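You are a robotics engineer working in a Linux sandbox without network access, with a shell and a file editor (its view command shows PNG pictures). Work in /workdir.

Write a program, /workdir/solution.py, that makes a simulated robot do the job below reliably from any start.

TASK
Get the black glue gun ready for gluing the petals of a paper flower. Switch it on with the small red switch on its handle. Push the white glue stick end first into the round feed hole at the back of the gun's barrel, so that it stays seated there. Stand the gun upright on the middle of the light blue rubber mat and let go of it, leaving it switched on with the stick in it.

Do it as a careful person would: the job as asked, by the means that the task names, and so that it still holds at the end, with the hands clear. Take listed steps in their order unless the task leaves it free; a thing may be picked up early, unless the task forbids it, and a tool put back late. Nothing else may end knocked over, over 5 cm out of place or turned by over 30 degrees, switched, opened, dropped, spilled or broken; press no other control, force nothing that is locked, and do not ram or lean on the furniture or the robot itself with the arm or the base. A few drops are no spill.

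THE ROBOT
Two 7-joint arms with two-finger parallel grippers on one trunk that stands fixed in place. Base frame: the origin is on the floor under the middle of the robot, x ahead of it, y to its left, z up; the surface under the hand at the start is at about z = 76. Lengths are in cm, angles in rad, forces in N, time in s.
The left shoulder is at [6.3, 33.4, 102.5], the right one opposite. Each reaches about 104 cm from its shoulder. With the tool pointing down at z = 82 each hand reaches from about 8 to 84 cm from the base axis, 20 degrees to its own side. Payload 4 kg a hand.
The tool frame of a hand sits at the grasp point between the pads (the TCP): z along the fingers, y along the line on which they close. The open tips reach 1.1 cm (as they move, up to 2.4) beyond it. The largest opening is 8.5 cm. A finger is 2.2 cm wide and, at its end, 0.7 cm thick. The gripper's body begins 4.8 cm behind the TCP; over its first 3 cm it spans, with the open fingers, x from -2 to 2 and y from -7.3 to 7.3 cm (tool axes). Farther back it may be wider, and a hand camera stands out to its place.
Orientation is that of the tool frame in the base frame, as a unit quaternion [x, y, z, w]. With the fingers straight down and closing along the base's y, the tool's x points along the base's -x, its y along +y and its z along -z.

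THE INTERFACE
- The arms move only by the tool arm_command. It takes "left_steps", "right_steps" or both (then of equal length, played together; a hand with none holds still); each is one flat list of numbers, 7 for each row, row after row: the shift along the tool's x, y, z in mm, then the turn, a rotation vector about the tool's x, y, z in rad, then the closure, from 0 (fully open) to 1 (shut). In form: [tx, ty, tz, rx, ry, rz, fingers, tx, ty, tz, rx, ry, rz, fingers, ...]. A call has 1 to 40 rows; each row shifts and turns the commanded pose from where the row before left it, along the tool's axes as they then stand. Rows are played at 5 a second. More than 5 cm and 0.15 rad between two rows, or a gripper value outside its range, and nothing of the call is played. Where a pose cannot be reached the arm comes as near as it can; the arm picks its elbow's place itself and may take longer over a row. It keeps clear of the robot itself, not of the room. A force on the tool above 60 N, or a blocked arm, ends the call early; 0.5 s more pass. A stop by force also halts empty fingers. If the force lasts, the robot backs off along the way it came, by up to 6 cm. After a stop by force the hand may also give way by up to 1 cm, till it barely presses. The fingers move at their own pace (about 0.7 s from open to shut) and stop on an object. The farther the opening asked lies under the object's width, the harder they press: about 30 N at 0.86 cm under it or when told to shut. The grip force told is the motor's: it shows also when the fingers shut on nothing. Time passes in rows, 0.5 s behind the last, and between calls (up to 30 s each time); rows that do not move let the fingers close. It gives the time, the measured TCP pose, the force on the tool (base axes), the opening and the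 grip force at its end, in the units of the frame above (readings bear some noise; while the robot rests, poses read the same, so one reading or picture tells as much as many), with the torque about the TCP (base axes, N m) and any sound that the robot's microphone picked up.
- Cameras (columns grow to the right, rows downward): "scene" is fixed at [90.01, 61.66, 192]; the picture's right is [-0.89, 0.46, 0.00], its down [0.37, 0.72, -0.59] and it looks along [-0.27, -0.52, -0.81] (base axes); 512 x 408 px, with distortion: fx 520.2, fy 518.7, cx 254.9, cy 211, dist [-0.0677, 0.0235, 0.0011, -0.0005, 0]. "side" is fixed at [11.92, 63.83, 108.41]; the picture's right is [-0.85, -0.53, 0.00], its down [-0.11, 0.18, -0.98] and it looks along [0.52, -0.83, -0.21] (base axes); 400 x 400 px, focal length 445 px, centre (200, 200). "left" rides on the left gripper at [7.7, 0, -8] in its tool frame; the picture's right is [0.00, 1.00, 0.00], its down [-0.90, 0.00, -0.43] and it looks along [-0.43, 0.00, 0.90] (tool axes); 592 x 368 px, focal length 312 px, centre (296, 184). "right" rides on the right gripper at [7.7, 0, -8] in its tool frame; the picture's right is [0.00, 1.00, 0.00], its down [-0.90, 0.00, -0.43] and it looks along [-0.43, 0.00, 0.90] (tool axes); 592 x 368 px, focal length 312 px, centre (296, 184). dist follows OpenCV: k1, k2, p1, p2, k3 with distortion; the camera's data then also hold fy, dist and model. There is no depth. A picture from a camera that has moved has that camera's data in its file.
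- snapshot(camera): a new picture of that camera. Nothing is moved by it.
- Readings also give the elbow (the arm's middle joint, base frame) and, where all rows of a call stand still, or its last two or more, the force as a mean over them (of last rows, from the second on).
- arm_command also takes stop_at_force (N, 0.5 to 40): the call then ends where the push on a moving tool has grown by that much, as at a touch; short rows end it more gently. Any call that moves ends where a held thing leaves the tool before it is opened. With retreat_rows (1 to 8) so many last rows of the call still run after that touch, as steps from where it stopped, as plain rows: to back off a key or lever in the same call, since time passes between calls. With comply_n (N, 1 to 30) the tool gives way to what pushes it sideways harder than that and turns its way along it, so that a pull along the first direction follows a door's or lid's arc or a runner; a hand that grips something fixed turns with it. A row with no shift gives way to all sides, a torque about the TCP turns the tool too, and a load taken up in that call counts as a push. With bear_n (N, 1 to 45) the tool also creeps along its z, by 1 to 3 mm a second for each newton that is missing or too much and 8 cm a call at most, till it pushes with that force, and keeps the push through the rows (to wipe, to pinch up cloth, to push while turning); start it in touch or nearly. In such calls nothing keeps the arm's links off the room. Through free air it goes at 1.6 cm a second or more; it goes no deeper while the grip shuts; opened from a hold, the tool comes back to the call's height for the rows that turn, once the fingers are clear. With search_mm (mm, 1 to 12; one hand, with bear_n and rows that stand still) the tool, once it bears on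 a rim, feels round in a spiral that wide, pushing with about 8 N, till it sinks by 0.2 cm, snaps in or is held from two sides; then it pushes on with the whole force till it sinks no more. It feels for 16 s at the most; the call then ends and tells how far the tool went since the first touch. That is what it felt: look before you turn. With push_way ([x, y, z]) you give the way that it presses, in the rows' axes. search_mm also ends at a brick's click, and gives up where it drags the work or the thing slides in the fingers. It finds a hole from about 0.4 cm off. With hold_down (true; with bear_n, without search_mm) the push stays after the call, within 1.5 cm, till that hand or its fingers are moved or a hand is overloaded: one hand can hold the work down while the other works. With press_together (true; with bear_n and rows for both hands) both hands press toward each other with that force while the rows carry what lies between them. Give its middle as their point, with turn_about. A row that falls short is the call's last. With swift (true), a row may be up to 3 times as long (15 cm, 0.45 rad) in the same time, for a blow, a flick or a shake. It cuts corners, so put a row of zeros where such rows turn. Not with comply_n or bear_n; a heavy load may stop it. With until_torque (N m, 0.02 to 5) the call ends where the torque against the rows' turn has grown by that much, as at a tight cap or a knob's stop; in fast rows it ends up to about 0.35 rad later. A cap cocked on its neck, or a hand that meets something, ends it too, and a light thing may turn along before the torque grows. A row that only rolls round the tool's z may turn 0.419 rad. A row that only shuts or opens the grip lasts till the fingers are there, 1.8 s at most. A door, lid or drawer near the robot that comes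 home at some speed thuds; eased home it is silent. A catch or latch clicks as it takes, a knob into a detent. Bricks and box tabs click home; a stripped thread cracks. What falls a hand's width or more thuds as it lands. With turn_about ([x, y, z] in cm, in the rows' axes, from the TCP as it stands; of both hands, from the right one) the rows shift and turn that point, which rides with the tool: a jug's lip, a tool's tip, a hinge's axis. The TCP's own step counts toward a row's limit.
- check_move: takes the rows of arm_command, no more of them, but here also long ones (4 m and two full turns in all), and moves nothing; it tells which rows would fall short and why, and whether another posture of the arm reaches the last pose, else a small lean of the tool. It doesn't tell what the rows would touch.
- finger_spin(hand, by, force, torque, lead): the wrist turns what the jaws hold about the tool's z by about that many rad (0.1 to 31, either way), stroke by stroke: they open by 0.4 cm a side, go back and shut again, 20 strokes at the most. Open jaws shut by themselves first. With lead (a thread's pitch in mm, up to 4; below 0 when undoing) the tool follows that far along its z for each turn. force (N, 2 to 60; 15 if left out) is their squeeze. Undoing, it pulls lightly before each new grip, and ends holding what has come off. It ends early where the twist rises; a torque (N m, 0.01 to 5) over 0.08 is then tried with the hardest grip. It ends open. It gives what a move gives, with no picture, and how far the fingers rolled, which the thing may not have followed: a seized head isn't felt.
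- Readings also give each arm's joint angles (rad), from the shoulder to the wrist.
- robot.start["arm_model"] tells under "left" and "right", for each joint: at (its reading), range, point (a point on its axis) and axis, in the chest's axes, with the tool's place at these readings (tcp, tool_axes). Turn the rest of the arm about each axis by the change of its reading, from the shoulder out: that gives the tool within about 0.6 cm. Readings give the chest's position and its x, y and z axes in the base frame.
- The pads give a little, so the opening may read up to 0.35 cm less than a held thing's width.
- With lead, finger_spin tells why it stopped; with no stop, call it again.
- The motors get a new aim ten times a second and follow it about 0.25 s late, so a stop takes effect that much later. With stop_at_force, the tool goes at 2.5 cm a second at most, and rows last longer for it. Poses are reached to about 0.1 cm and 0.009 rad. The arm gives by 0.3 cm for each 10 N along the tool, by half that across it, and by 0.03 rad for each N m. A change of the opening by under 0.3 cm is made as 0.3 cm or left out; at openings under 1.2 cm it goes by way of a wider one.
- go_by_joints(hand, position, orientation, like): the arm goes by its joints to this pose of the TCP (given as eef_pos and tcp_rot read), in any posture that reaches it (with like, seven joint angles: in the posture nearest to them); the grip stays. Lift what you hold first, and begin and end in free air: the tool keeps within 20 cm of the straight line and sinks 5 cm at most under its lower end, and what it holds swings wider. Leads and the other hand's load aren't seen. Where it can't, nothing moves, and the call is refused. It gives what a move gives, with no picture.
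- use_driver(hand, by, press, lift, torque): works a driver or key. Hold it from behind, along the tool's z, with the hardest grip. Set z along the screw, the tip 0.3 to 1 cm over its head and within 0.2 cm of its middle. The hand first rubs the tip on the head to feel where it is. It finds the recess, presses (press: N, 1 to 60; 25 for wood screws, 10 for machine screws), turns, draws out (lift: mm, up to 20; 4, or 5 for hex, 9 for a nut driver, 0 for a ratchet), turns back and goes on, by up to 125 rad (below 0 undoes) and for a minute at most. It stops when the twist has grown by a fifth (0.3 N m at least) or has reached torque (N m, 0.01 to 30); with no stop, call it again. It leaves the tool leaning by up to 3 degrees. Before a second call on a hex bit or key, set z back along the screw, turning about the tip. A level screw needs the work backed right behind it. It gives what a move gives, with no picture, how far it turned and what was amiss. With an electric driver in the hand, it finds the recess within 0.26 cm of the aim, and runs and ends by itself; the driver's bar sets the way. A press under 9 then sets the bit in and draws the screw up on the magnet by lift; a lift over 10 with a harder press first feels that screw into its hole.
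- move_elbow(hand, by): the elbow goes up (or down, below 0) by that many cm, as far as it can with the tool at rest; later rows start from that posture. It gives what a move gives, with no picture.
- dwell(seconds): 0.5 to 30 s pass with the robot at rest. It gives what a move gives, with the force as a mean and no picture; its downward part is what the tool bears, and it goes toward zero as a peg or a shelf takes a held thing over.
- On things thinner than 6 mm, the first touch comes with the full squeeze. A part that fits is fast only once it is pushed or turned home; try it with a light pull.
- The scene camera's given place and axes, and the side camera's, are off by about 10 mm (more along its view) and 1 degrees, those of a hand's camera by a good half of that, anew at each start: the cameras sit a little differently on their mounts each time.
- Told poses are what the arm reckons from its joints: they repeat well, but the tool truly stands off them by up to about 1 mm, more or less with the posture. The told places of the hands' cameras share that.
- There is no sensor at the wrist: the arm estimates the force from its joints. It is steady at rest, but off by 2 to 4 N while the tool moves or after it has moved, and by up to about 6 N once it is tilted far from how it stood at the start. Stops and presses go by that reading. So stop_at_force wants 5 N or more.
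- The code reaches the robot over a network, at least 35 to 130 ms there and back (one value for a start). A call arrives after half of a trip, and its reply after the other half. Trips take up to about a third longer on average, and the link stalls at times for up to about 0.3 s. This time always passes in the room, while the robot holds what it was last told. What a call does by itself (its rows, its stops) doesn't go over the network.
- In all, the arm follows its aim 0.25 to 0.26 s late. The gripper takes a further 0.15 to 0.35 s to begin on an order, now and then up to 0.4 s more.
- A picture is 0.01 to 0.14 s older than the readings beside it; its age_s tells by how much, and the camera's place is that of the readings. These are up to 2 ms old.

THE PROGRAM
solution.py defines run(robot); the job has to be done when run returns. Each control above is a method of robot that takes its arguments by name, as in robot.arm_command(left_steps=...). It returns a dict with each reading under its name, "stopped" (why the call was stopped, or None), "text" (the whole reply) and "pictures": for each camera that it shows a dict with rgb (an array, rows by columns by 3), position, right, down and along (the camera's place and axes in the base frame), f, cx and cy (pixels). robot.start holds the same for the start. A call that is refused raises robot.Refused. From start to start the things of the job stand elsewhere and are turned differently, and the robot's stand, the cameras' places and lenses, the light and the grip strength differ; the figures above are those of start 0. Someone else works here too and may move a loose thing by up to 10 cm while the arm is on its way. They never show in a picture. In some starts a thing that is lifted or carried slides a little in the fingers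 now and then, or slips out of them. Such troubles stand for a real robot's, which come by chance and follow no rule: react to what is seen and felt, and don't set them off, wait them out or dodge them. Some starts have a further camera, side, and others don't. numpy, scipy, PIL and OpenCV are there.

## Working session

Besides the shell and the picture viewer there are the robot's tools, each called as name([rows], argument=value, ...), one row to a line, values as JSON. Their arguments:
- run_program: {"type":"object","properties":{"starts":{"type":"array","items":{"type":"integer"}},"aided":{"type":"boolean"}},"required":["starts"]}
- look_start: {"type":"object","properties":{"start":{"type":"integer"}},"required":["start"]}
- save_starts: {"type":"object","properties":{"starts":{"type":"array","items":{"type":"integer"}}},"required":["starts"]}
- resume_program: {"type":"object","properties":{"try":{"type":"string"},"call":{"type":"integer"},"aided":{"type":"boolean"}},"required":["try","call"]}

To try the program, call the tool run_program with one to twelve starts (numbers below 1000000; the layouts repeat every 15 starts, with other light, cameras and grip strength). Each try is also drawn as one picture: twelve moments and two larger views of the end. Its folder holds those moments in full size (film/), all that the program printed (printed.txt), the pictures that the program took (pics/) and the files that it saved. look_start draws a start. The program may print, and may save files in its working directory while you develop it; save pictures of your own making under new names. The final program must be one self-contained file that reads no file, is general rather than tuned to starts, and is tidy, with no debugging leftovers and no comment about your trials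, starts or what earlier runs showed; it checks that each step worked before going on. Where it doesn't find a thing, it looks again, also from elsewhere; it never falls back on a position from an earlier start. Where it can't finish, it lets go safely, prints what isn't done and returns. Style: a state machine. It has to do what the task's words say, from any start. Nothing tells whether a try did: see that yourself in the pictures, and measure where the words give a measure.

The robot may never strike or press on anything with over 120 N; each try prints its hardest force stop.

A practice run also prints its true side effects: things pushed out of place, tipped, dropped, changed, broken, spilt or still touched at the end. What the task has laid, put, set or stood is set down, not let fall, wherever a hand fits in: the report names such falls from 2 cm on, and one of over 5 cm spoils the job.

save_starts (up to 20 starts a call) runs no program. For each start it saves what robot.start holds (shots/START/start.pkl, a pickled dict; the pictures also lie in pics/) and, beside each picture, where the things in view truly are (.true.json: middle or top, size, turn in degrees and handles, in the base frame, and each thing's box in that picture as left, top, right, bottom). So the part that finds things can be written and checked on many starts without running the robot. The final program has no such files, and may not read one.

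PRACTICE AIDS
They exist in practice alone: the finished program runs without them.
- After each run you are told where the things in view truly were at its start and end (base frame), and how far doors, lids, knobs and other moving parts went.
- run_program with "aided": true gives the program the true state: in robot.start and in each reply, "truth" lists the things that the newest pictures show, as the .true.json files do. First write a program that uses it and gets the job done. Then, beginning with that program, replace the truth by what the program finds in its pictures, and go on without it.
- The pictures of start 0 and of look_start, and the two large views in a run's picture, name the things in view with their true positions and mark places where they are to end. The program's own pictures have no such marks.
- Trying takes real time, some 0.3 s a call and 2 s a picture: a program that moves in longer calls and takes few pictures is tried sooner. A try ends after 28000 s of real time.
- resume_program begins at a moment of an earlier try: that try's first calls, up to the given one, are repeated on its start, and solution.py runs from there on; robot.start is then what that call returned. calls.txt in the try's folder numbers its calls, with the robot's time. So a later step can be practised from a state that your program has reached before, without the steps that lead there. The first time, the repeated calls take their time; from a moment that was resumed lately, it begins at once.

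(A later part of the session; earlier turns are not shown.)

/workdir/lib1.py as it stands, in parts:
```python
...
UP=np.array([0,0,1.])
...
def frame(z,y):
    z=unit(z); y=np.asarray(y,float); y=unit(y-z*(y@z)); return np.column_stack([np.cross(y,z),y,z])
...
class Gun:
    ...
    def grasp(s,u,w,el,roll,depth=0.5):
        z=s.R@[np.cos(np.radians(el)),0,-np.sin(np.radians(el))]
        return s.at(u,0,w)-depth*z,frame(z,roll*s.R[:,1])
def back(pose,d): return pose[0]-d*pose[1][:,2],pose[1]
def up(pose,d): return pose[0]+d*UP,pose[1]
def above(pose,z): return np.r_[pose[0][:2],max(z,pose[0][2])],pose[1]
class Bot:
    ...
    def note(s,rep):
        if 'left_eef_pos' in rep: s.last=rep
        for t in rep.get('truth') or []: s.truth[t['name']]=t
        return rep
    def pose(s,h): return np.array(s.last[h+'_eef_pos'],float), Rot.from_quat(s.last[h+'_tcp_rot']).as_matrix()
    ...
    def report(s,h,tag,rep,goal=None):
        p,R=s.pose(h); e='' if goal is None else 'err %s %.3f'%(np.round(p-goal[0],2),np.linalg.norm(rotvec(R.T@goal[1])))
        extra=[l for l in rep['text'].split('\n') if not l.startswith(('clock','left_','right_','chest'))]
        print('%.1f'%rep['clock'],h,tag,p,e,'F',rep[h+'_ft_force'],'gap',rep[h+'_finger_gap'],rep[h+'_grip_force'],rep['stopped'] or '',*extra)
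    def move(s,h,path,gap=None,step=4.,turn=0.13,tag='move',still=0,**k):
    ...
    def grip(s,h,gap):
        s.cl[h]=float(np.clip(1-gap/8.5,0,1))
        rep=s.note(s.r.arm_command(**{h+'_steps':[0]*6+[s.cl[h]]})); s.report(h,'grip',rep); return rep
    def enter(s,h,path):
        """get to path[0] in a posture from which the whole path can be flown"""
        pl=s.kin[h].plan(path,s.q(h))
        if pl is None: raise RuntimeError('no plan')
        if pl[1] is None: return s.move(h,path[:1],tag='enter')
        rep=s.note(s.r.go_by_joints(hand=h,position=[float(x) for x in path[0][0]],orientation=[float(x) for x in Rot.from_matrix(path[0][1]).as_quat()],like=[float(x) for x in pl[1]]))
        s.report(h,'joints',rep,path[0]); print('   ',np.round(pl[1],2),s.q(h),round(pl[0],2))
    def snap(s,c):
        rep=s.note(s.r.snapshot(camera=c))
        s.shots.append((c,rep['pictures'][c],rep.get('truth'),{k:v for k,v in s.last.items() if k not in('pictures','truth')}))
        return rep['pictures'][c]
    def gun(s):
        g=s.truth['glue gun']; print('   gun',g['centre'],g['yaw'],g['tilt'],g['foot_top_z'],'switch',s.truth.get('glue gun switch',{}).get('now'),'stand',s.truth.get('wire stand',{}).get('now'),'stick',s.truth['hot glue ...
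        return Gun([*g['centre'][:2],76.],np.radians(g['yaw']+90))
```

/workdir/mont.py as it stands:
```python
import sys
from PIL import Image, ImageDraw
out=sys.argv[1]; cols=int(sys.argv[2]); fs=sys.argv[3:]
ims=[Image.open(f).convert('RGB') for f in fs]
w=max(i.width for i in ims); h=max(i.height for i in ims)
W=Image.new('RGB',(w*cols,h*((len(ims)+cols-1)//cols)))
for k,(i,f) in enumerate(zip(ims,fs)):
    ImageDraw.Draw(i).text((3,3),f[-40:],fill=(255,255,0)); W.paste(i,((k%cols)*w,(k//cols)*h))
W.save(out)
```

View /workdir/v/a.png

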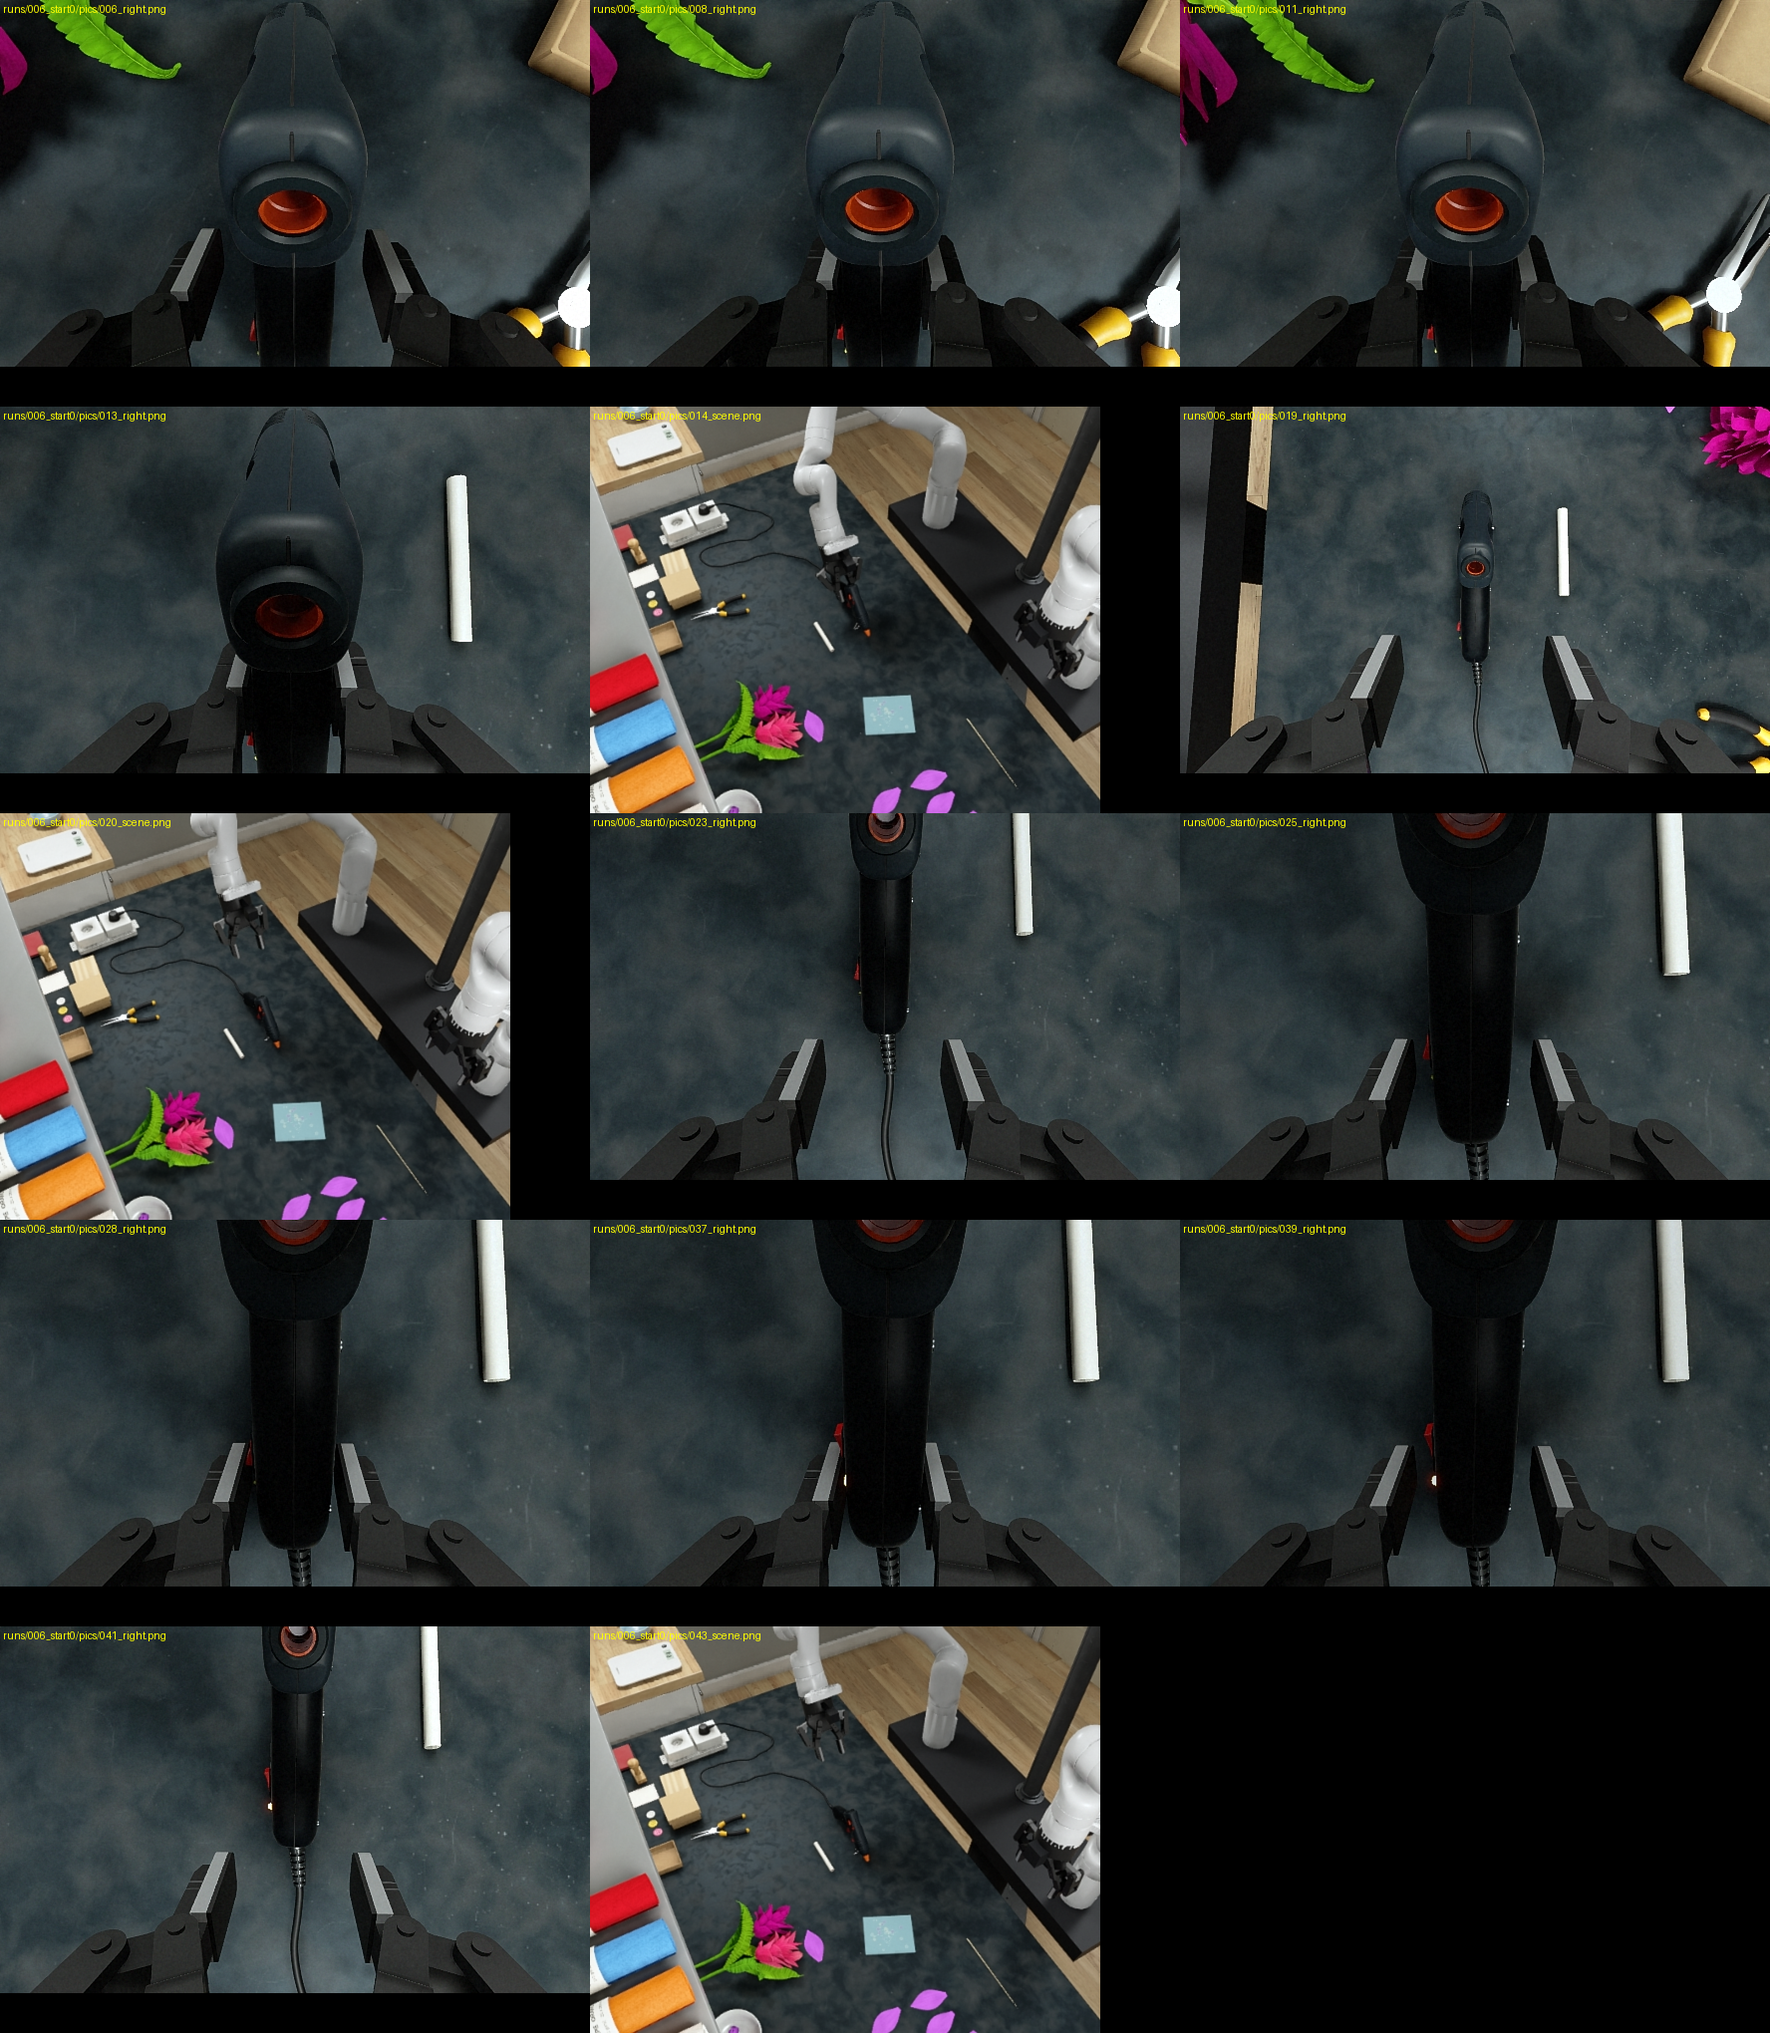

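```bash
cd /workdir; sed -i "s/extra=\[l for l in rep\['text'\].split('\\\\n') if not l.startswith(('clock','left_','right_','chest'))\]/extra=[l for l in rep['text'].split('\\\\n') if not l.startswith(('clock','left_','right_','chest','left joints','right joints'))]/" lib1.py; grep -n extra= lib1.py
cat > ex5.py <<'E'
def run(robot):
    b=Bot(robot); b.snap('scene'); b.snap('right'); g=b.gun()
    c=np.array(b.truth['hot glue stick']['centre']); d=np.array([0,1.,0]); tilt=np.radians(30)
    z=-UP*np.cos(tilt)+d*np.sin(tilt); R=frame(z,np.cross(z,d))   # tool x toward the tip
    corner=R@[-1.1,0,2.4]
    hold=c-1.6*d
    along=R@[-1.1+0.0,0,2.4]
    p=np.r_[hold[:2],76.12]-corner-d*0.25
    G=(p,R); path=[above(back(G,8),100),back(G,8),G]
    h='right'; b.enter(h,path); b.move(h,path[1:2],gap=3.5); b.snap(h); b.move(h,[up(G,0.6)],step=2); b.snap(h)
    b.move(h,[up(G,-0.6)],step=0.2,stop_at_force=6); b.move(h,[G]); b.grip(h,0); b.snap(h); b.gun()
    p,R=b.pose(h); tip=R.T@(np.r_[c[:2],76.55]+5*d-p); ax=R.T@d; print('tip',tip,ax)
    b.move(h,[up(G,5)],step=2); b.snap(h); b.gun()
    el=np.radians(43.5); A=g.R@[np.cos(el),0,-np.sin(el)]; seat=np.array(b.truth["glue gun's feed hole"]['top'])
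    Ri=frame(A,-g.R[:,1])@frame(ax,[0,1,0]).T
    def at(k): return seat-k*A-Ri@tip,Ri
    b.move(h,[up(G,20),at(14)])
    h='left'; G=g.grasp(5.9,5.7,130,-1); path=[above(back(G,8),100),back(G,8),G]
    print(G)
    b.enter(h,path); b.move(h,path[1:2],gap=6); b.snap(h); b.move(h,[G],step=2); b.snap(h); b.grip(h,0); b.snap(h); b.snap('scene'); g=b.gun()
    seat=np.array(b.truth["glue gun's feed hole"]['top'])
    h='right'; b.move(h,[at(7)]); b.snap(h); b.move(h,[at(4)],step=1); b.snap(h); b.snap('side'); b.gun()
    for k in np.arange(3.4,-0.7,-0.4):
        r=b.move(h,[at(k)],step=0.2,still=3,tag='k=%.1f'%k); print('    push',np.dot(r['right_ft_force'],A).round(1),np.dot(r['left_ft_force'],A).round(1))
        if np.linalg.norm(r['right_ft_force'])>28: break
    b.snap(h); b.snap('side'); b.gun()
    b.grip(h,3.5); b.move(h,[back(b.pose(h),6)]); b.snap(h); b.snap('side'); b.gun()
    pickle.dump(b.shots,open('shots.pkl','wb'))
E
cat lib1.py ex5.py > solution.py
```

```text
93:        extra=[l for l in rep['text'].split('\n') if not l.startswith(('clock','left_','right_','chest','left joints','right joints'))]
```

resume_program(try="006_start0", call=38, aided=true)

```text
start 0: the program ran to its end; ended at 97 s after 44 calls; force stops 0; side effects: glue gun is still touched; picture: runs/007_start0/film.png
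truly, at the start (base frame, cm): hot glue stick middle [60.0, -8.0, 76.5], turned 0.0 degrees; glue gun's feed hole top [83.3, -14.6, 84.8], turned -64.0 degrees; glue gun middle [81.1, -15.7, 82.1], turned -64.0 degrees; silicone drip mat middle [56.3, 19.8, 76.1], turned 65.0 degrees; glue gun cord middle [66.5, -48.1, 76.8]; long-nose pliers middle [81.8, -31.0, 76.7], turned -4.0 degrees; pliers handle middle [79.5, -27.6, 76.7], turned to 12.0 degrees (shut 0.0, open 24.0)
truly, at the end (base frame, cm): hot glue stick middle [50.0, -13.3, 88.1], turned -12.0 degrees; glue gun's feed hole top [50.1, -9.5, 84.8], turned -1.0 degrees; glue gun middle [50.1, -12.1, 82.1], turned -1.0 degrees; silicone drip mat middle [56.3, 19.8, 76.1], turned 65.0 degrees; glue gun trigger middle [50.1, -10.3, 79.5], turned to -0.0 degrees (shut 0.0, open 18.0); wire stand middle [50.2, -5.1, 76.6], turned to 2.4 degrees (shut 0.0, open 95.0); crepe petal middle [73.7, 13.6, 76.1], its own corners [[72.4, 16.1, 76.2], [71.8, 12.1, 76.2], [75.3, 11.7, 76.2], [75.5, 15.8, 76.2]], 100% lying open; magenta paper flower middle [90.6, 2.6, 79.3], turned -90.0 degrees; pliers handle middle [79.5, -27.6, 76.7], turned to 12.0 degrees (shut 0.0, open 24.0); long-nose pliers middle [81.8, -31.0, 76.7], turned -4.0 degrees; pink paper flower middle [92.5, 8.9, 79.2], turned -90.0 degrees; glue gun cord middle [63.2, -49.0, 76.8]; crepe petal middle [56.7, 38.2, 76.1], its own corners [[54.1, 37.0, 76.2], [58.1, 36.1, 76.2], [58.7, 39.7, 76.2], [54.6, 40.2, 76.1]], 100% lying open
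truly, parts that move: pliers handle turns from 0 (shut) to 24 (open) degrees: 12 at the start, 12 to 12 on the way, 12 at the end; glue gun trigger turns from 0 (shut) to 18 (open) degrees: -0 at the start, -0 to -0 on the way, -0 at the end; wire stand turns from 0 (shut) to 95 (open) degrees: 0.7 at the start, 0.3 to 7.8 on the way, 2.4 at the end; glue gun switch turns from -12 (shut) to 12 (open) degrees: 12 at the start, 12 to 12 on the way, 12 at the end
'foot_top_z': [93.8, 101.6]} seat [50.1, -9.5, 84.8]
73.4 right move [ 49.96 -18.28  96.08] err [ 0.04 -0.03  0.09] 0.002 F [-0.9, -0.5, -0.4] gap 1.04 30.2 
74.8 right move [ 49.97 -16.09  93.86] err [ 0.02 -0.01 -0.06] 0.002 F [-2.3, -0.9, 0.0] gap 1.04 29.7 
   gun [50.1, -12.1, 82.1] -1.0 1 [76.0, 88.2] switch 12.0 stand 1.0 stick {'name': 'hot glue stick', 'centre': [49.9, -16.0, 91.0], 'size': [1.1, 1.0, 10.0], 'yaw': -13.0, 'tilt': 46, 'foot_top_z': [87.0, 95.0]} seat [50.1, -9.5, 84.8]
76.7 right k=3.4 [ 49.93 -15.64  93.64] err [-0.03  0.    0.13] 0.002 F [-2.1, -0.2, -0.6] gap 1.04 29.5 
    push 0.2 0.5
78.4 right k=3.0 [ 49.9  -15.36  93.2 ] err [-0.07 -0.01 -0.03] 0.010 F [-1.5, -0.5, 0.1] gap 1.04 30.2 
    push -0.5 0.6
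80.0 right k=2.6 [ 50.01 -15.03  92.94] err [ 0.04  0.03 -0.02] 0.004 F [-0.1, -0.3, -0.5] gap 1.04 30.0 
    push 0.1 0.5
81.5 right k=2.2 [ 49.98 -14.83  92.71] err [ 0.   -0.06  0.03] 0.006 F [-1.4, 1.1, 0.3] gap 1.04 29.8 
    push 0.6 0.5
83.3 right k=1.8 [ 49.96 -14.46  92.41] err [-0.02  0.02  0.  ] 0.006 F [-2.2, -0.6, 0.1] gap 1.04 29.9 
    push -0.5 0.5
84.8 right k=1.4 [ 49.99 -14.18  92.1 ] err [ 0.    0.01 -0.03] 0.007 F [-1.0, 0.4, 0.5] gap 1.04 29.9 
    push -0.1 0.4
86.4 right k=1.0 [ 50.02 -13.92  91.89] err [ 0.03 -0.02  0.03] 0.008 F [-1.0, 0.2, -0.1] gap 1.04 30.0 
    push 0.2 0.6
88.1 right k=0.6 [ 50.02 -13.6   91.55] err [ 0.02  0.01 -0.03] 0.006 F [0.1, -0.5, 0.5] gap 1.04 29.6 
    push -0.7 0.4
89.7 right k=0.2 [ 49.97 -13.29  91.28] err [-0.03  0.03 -0.03] 0.006 F [-2.1, -0.1, 1.1] gap 1.04 29.4 
    push -0.9 0.6
91.2 right k=-0.2 [ 50.05 -13.12  91.16] err [ 0.04 -0.09  0.13] 0.009 F [-3.0, -2.5, 3.5] gap 1.04 29.8 
    push -4.3 1.1
93.0 right k=-0.6 [ 50.04 -12.98  91.06] err [ 0.03 -0.24  0.3 ] 0.008 F [-2.3, -6.1, 8.4] gap 1.04 30.2 
    push -10.2 3.6
   gun [50.1, -11.8, 82.1] -1.0 1 [75.9, 88.2] switch 12.0 stand 7.8 stick {'name': 'hot glue stick', 'centre': [50.0, -12.9, 88.2], 'size': [1.1, 1.0, 10.0], 'yaw': -13.0, 'tilt': 46, 'foot_top_z': [84.3, 92.1]} seat [50.2, -9.3, 84.8]
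95.1 right grip [ 50.03 -13.05  91.09]  F [-1.1, 1.0, 0.0] gap 3.55 0.0 
96.8 right move [ 50.   -11.23  96.37] err [-0.03  0.32 -0.53] 0.020 F [-1.1, 1.0, -0.6] gap 3.55 0.1 
   gun [50.1, -12.1, 82.1] -1.0 1 [76.0, 88.2] switch 12.0 stand 2.4 stick {'name': 'hot glue stick', 'centre': [50.0, -13.3, 88.1], 'size': [1.1, 1.0, 10.0], 'yaw': -12.0, 'tilt': 51, 'foot_top_z': [84.4, 91.8]} seat [50.1, -9.5, 84.8]
```

```bash
cd /workdir; head -32 runs/007_start0/printed.txt | sed "s/'name': 'hot glue stick', //; s/'size'.*10.0\],//"; cat runs/007_start0/calls.txt | tail -5; python3 mont.py v/a.png 3 $(ls runs/007_start0/pics/*.png | grep -v 000_ | tail -15)
```

```text
   gun [50.1, -12.0, 82.1] -1.0 1 [76.0, 88.2] switch None stand 1.5 stick {'centre': [60.0, -8.0, 76.5],  'yaw': 0.0, 'tilt': 90, 'foot_top_z': [76.0, 77.0]} seat [50.2, -9.5, 84.8]
40.1 right enter [ 60.03 -14.09  99.89] err [ 0.03  0.01 -0.11] 0.007 F [0.5, 1.3, 2.9] gap 8.51 0.1 
41.9 right move [ 59.99 -14.05  85.71] err [-0.01  0.05  0.03] 0.005 F [-0.1, 0.3, 0.8] gap 3.55 0.0 
44.1 right move [ 60.07 -10.12  79.37] err [ 0.07 -0.02  0.02] 0.004 F [-0.4, -0.5, 0.9] gap 3.55 0.1 
46.1 right move [ 60.08 -10.21  78.54] err [ 0.08 -0.11  0.39] 0.004 F [0.9, -0.7, 5.7] gap 3.55 0.3 
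46.9 right move [ 60.04 -10.07  78.54] err [ 0.04  0.03 -0.21] 0.006 F [0.3, -0.5, 3.5] gap 3.55 0.2 
48.2 right grip [ 59.97 -10.05  78.64]  F [1.3, -0.1, 6.2] gap 1.08 29.5 
   gun [50.1, -12.0, 82.1] -1.0 1 [76.0, 88.2] switch None stand 1.5 stick {'centre': [60.0, -8.0, 76.5],  'yaw': 0.0, 'tilt': 90, 'foot_top_z': [76.0, 77.1]} seat [50.2, -9.5, 84.8]
tip [5.07523428 0.01224709 5.32102875] [ 0.86739763 -0.00273411  0.49760815]
49.4 right move [ 59.98 -10.06  83.54] err [-0.02  0.04 -0.21] 0.007 F [1.5, -0.1, 0.9] gap 1.08 29.6 
   gun [50.1, -12.0, 82.1] -1.0 1 [76.0, 88.2] switch None stand 1.5 stick {'centre': [60.0, -8.0, 81.4],  'yaw': 0.0, 'tilt': 90, 'foot_top_z': [80.9, 82.0]} seat [50.2, -9.5, 84.8]
52.8 right move [ 49.87 -23.4  100.56] err [-0.06 -0.07 -0.25] 0.009 F [-1.4, -0.1, 1.3] gap 1.04 29.6 
(array([50.20857829, -5.77955374, 82.08302222]), array([[ 1.33693190e-02,  9.99847695e-01, -1.12181906e-02],
       [ 7.65927771e-01, -1.74524064e-02, -6.42689710e-01],
       [-6.42787610e-01, -9.28647970e-20, -7.66044443e-01]]))
66.9 left joints [ 50.31  -0.6  100.02] err [0.01 0.04 0.02] 0.003 F [-2.0, 1.7, 0.7] gap 8.51 0.1 
    [ 0.05  0.52 -0.38  1.61 -0.62  0.89 -1.55] [ 0.056  0.517 -0.36   1.611 -0.634  0.892 -1.534] 0.76
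68.1 left move [50.25 -0.65 88.23] err [-0.05 -0.01  0.02] 0.005 F [-1.3, 2.0, -0.8] gap 6.04 0.1 
69.7 left move [50.2  -5.75 81.97] err [-0.01  0.03 -0.11] 0.005 F [-1.8, 2.7, 0.0] gap 6.04 0.1 
71.6 left grip [50.2  -5.76 82.01]  F [-1.7, 1.8, 0.9] gap 3.08 29.7 
   gun [50.1, -12.0, 82.1] -1.0 1 [75.9, 88.2] switch None stand 1.3 stick {'centre': [49.9, -23.3, 97.7],  'yaw': -13.0, 'tilt': 46, 'foot_top_z': [93.8, 101.6]} seat [50.1, -9.5, 84.8]
73.4 right move [ 49.96 -18.28  96.08] err [ 0.04 -0.03  0.09] 0.002 F [-0.9, -0.5, -0.4] gap 1.04 30.2 
74.8 right move [ 49.97 -16.09  93.86] err [ 0.02 -0.01 -0.06] 0.002 F [-2.3, -0.9, 0.0] gap 1.04 29.7 
   gun [50.1, -12.1, 82.1] -1.0 1 [76.0, 88.2] switch 12.0 stand 1.0 stick {'centre': [49.9, -16.0, 91.0],  'yaw': -13.0, 'tilt': 46, 'foot_top_z': [87.0, 95.0]} seat [50.1, -9.5, 84.8]
76.7 right k=3.4 [ 49.93 -15.64  93.64] err [-0.03  0.    0.13] 0.002 F [-2.1, -0.2, -0.6] gap 1.04 29.5 
    push 0.2 0.5
78.4 right k=3.0 [ 49.9  -15.36  93.2 ] err [-0.07 -0.01 -0.03] 0.010 F [-1.5, -0.5, 0.1] gap 1.04 30.2 
    push -0.5 0.6
80.0 right k=2.6 [ 50.01 -15.03  92.94] err [ 0.04  0.03 -0.02] 0.004 F [-0.1, -0.3, -0.5] gap 1.04 30.0 
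    push 0.1 0.5
81.5 right k=2.2 [ 49.98 -14.83  92.71] err [ 0.   -0.06  0.03] 0.006 F [-1.4, 1.1, 0.3] gap 1.04 29.8 
    push 0.6 0.5
78 93.1 s snapshot
79 95.1 s arm_command
80 96.8 s arm_command
81 96.8 s snapshot
82 97.0 s snapshot
```

View /workdir/v/a.png

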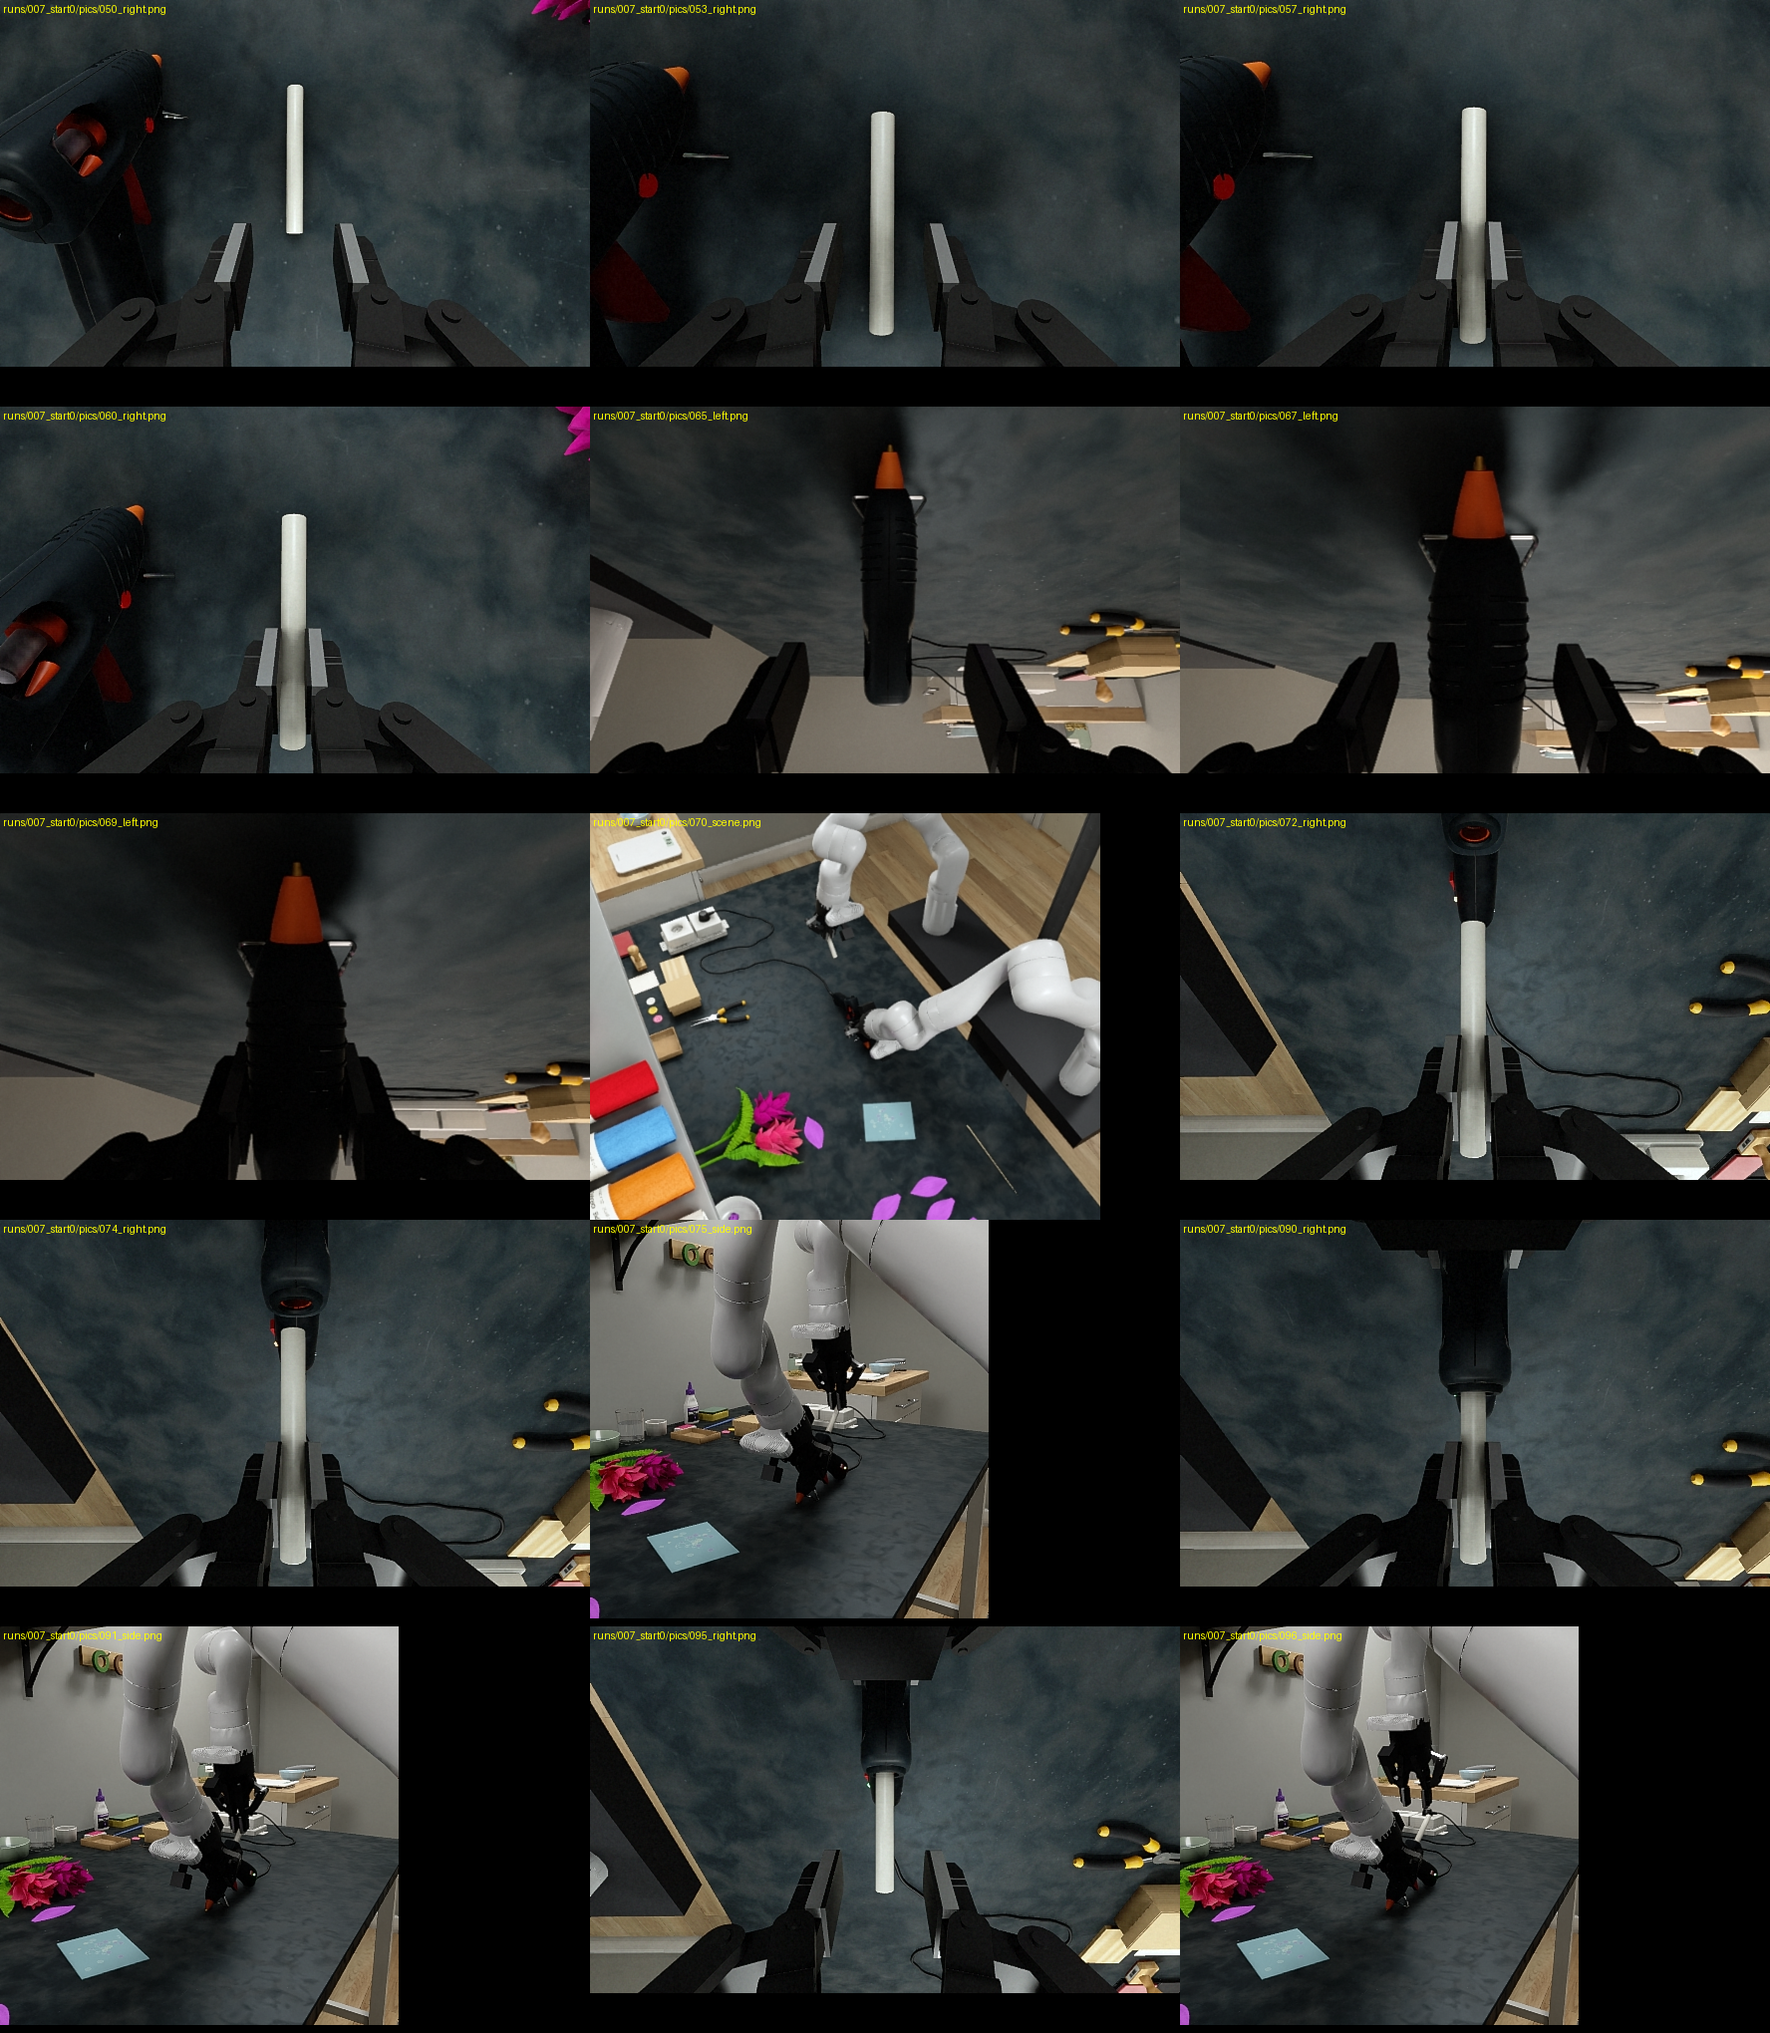

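```bash
cd /workdir; cat > ex6.py <<'E'
def run(robot):
    b=Bot(robot); b.cl={'left':1.,'right':1.}; b.snap('right'); b.snap('scene'); g=b.gun()
    el=np.radians(43.5); A=g.R@[np.cos(el),0,-np.sin(el)]
    def rel(v):
        return {h+'_steps':[float(x) for x in [*(10*b.pose(h)[1].T@v[h]),0,0,0,b.cl[h]]] for h in v}
    def step(v,tag):
        r=b.note(robot.arm_command(**rel(v)))
        r=b.note(robot.dwell(seconds=0.5))
        for h in ('right','left'): b.report(h,tag,r)
    step({'right':-0.6*A},'unload')
    step({'right':UP*1.2,'left':UP*1.2},'lift'); b.snap('right'); b.gun()
    for i in range(8):
        step({'right':0.3*A},'push'); b.snap('right'); b.gun()
        if np.linalg.norm(b.last['right_ft_force'])>30: break
    b.snap('side')
    step({'right':-0.3*(i+0.5)*A},'unload')
    b.grip('right',3.5); b.move('right',[back(b.pose('right'),6)]); b.snap('right'); b.gun()
    b.move('right',[(np.array([45,-35,105.]),b.pose('right')[1])])
    m=b.truth['silicone drip mat']; W=Gun([*m['centre'][:2],76.1],np.radians(m['yaw']+50.2))
    gr=(5.9,5.7,130,-1); p,R=b.pose('left')
    b.move('left',[up((p,R),1),up(W.grasp(*gr),2)],step=2,turn=0.08); b.snap('left'); b.snap('scene'); b.gun()
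    b.move('left',[up(W.grasp(*gr),-0.5)],step=0.3,stop_at_force=5); b.snap('left'); b.gun()
    b.grip('left',6); b.move('left',[back(b.pose('left'),8),above(back(b.pose('left'),8),102)]); b.snap('left'); b.snap('scene'); b.snap('side'); b.gun()
    p,R=frame([0,-0.,-1],[0,1,0]),None
E
cat lib1.py ex6.py > solution.py
```

```text
(no output)
```

resume_program(try="007_start0", call=78, aided=true)

```text
start 0: the program ran to its end; ended at 128 s after 48 calls; force stops 0; side effects: none; picture: runs/008_start0/film.png
truly, at the start (base frame, cm): hot glue stick middle [60.0, -8.0, 76.5], turned 0.0 degrees; glue gun's feed hole top [83.3, -14.6, 84.8], turned -64.0 degrees; glue gun middle [81.1, -15.7, 82.1], turned -64.0 degrees; silicone drip mat middle [56.3, 19.8, 76.1], turned 65.0 degrees; glue gun cord middle [66.5, -48.1, 76.8]; long-nose pliers middle [81.8, -31.0, 76.7], turned -4.0 degrees; pliers handle middle [79.5, -27.6, 76.7], turned to 12.0 degrees (shut 0.0, open 24.0)
truly, at the end (base frame, cm): hot glue stick middle [56.4, 18.5, 88.1], turned 21.0 degrees; glue gun's feed hole top [55.1, 22.1, 84.8], turned 23.0 degrees; glue gun middle [56.1, 19.8, 82.1], turned 23.0 degrees; silicone drip mat middle [56.3, 19.8, 76.1], turned 64.0 degrees; glue gun trigger middle [55.4, 21.3, 79.5], turned to -0.0 degrees (shut 0.0, open 18.0); wire stand middle [53.4, 26.1, 76.6], turned to 3.0 degrees (shut 0.0, open 95.0); crepe petal middle [56.7, 38.2, 76.1], its own corners [[54.1, 37.0, 76.2], [58.1, 36.1, 76.2], [58.7, 39.7, 76.2], [54.6, 40.2, 76.1]], 100% lying open; bamboo skewer middle [40.0, 40.0, 76.1], turned -90.0 degrees; crepe petal middle [57.8, 44.2, 76.2], its own corners [[55.8, 42.2, 76.2], [59.8, 42.8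, 76.1], [59.1, 46.2, 76.1], [55.2, 45.3, 76.2]], 100% lying open; crepe petal middle [67.9, 37.8, 76.2], its own corners [[66.0, 35.7, 76.2], [70.0, 36.5, 76.1], [69.1, 39.9, 76.1], [65.2, 38.7, 76.2]], 100% lying open; crepe petal middle [55.4, 51.2, 76.1], its own corners [[54.1, 48.7, 76.2], [57.7, 50.4, 76.2], [56.0, 53.6, 76.2], [52.6, 51.5, 76.2]], 100% lying open; glue gun cord middle [63.6, -33.2, 76.8]; crepe petal middle [69.2, 44.4, 76.1], its own corners [[66.5, 43.6, 76.2], [70.3, 42.1, 76.2], [71.4, 45.6, 76.2], [67.4, 46.6, 76.2]], 100% lying open; crepe petal middle [73.7, 13.6, 76.1], its own corners [[72.4, 16.1, 76.2], [71.8, 12.1, 76.2], [75.3, 11.7, 76.2], [75.5, 15.8, 76.2]], 100% lying open; paper bud middle [78.4, 47.6, 76.7], turned -88.0 degrees; paper bud middle [82.6, 48.1, 76.7], turned -91.0 degrees
truly, parts that move: pliers handle turns from 0 (shut) to 24 (open) degrees: 12 at the start, 12 to 12 on the way, 12 at the end; glue gun trigger turns from 0 (shut) to 18 (open) degrees: -0 at the start, -0 to -0 on the way, -0 at the end; wire stand turns from 0 (shut) to 95 (open) degrees: 1.5 at the start, 1.2 to 7.5 on the way, 3 at the end
op_z': [84.7, 92.3]} seat [50.4, -8.6, 85.0]
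111.9 right push [ 50.25 -12.14  91.24]  F [-3.4, -14.7, 15.6] gap 1.08 29.9 
111.9 left push [50.39 -4.77 82.19]  F [-0.9, 13.2, -15.0] gap 3.08 29.3 
   gun [50.3, -11.0, 82.2] 0.0 1 [75.9, 88.4] switch None stand 4.6 stick {'name': 'hot glue stick', 'centre': [50.2, -12.1, 88.4], 'size': [1.1, 1.0, 10.0], 'yaw': -3.0, 'tilt': 47, 'foot_top_z': [84.6, 92.2]} seat [50.4, -8.5, 84.9]
113.8 right unload [ 50.02 -13.07  92.14]  F [-0.1, -3.0, 3.3] gap 1.08 30.0 
113.8 left unload [50.22 -5.6  83.08]  F [-2.6, 3.5, -6.0] gap 3.08 29.3 
115.0 right grip [ 49.98 -12.95  92.09]  F [-1.0, 0.5, -1.3] gap 3.48 0.0 
115.9 right move [ 50.01 -11.58  97.91] err [ 0.04 -0.02 -0.02] 0.003 F [0.3, -1.2, -0.5] gap 3.48 0.0 
   gun [50.1, -12.0, 83.2] -1.0 1 [77.0, 89.3] switch None stand 4.6 stick {'name': 'hot glue stick', 'centre': [50.0, -13.4, 89.2], 'size': [1.1, 1.0, 10.0], 'yaw': -1.0, 'tilt': 52, 'foot_top_z': [85.7, 92.7]} seat [50.1, -9.5, 85.9]
118.1 right move [ 44.94 -34.96 105.11] err [-0.06  0.04  0.11] 0.000 F [-0.2, -0.7, 0.1] gap 3.48 0.1 
122.0 left move [53.51 25.46 84.11] err [-0.14  0.03 -0.07] 0.004 F [-1.6, 0.1, -3.0] gap 3.08 29.9 
   gun [56.2, 19.8, 84.2] 26.0 0 [78.1, 90.2] switch None stand 4.6 stick {'name': 'hot glue stick', 'centre': [56.7, 18.5, 90.2], 'size': [1.1, 1.0, 10.0], 'yaw': 25.0, 'tilt': 52, 'foot_top_z': [86.7, 93.7]} seat [55.1, 22.1, 86.9]
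124.6 left move [53.57 25.39 82.22] err [-0.08 -0.04  0.54] 0.007 F [-0.2, -0.5, -1.3] gap 3.08 29.9 stopped in row 9 (left hand): the force on the tool changed by as much as was asked; the commanded pose now lies on the row's line, as far along as the tool got stopped in row 9 (left hand): the force on the tool changed by as much as was asked; the commanded pose now lies on the row's line, as far along as the tool got
   gun [56.3, 19.7, 82.3] 26.0 0 [76.3, 88.3] switch None stand 3.2 stick {'name': 'hot glue stick', 'centre': [56.7, 18.5, 88.3], 'size': [1.1, 1.0, 10.0], 'yaw': 25.0, 'tilt': 51, 'foot_top_z': [84.8, 91.8]} seat [55.1, 22.0, 85.0]
125.8 left grip [53.66 25.44 82.22]  F [-0.9, 0.4, 0.0] gap 6.0 0.0 
127.7 left move [ 51.37  30.08 102.07] err [-0.06 -0.03  0.07] 0.005 F [-0.6, -0.2, 0.2] gap 6.0 0.1 
   gun [56.1, 19.8, 82.1] 23.0 0 [76.1, 88.1] switch None stand 3.0 stick {'name': 'hot glue stick', 'centre': [56.4, 18.5, 88.1], 'size': [1.1, 1.0, 10.0], 'yaw': 21.0, 'tilt': 51, 'foot_top_z': [84.6, 91.7]} seat [55.1, 22.1, 84.8]
```

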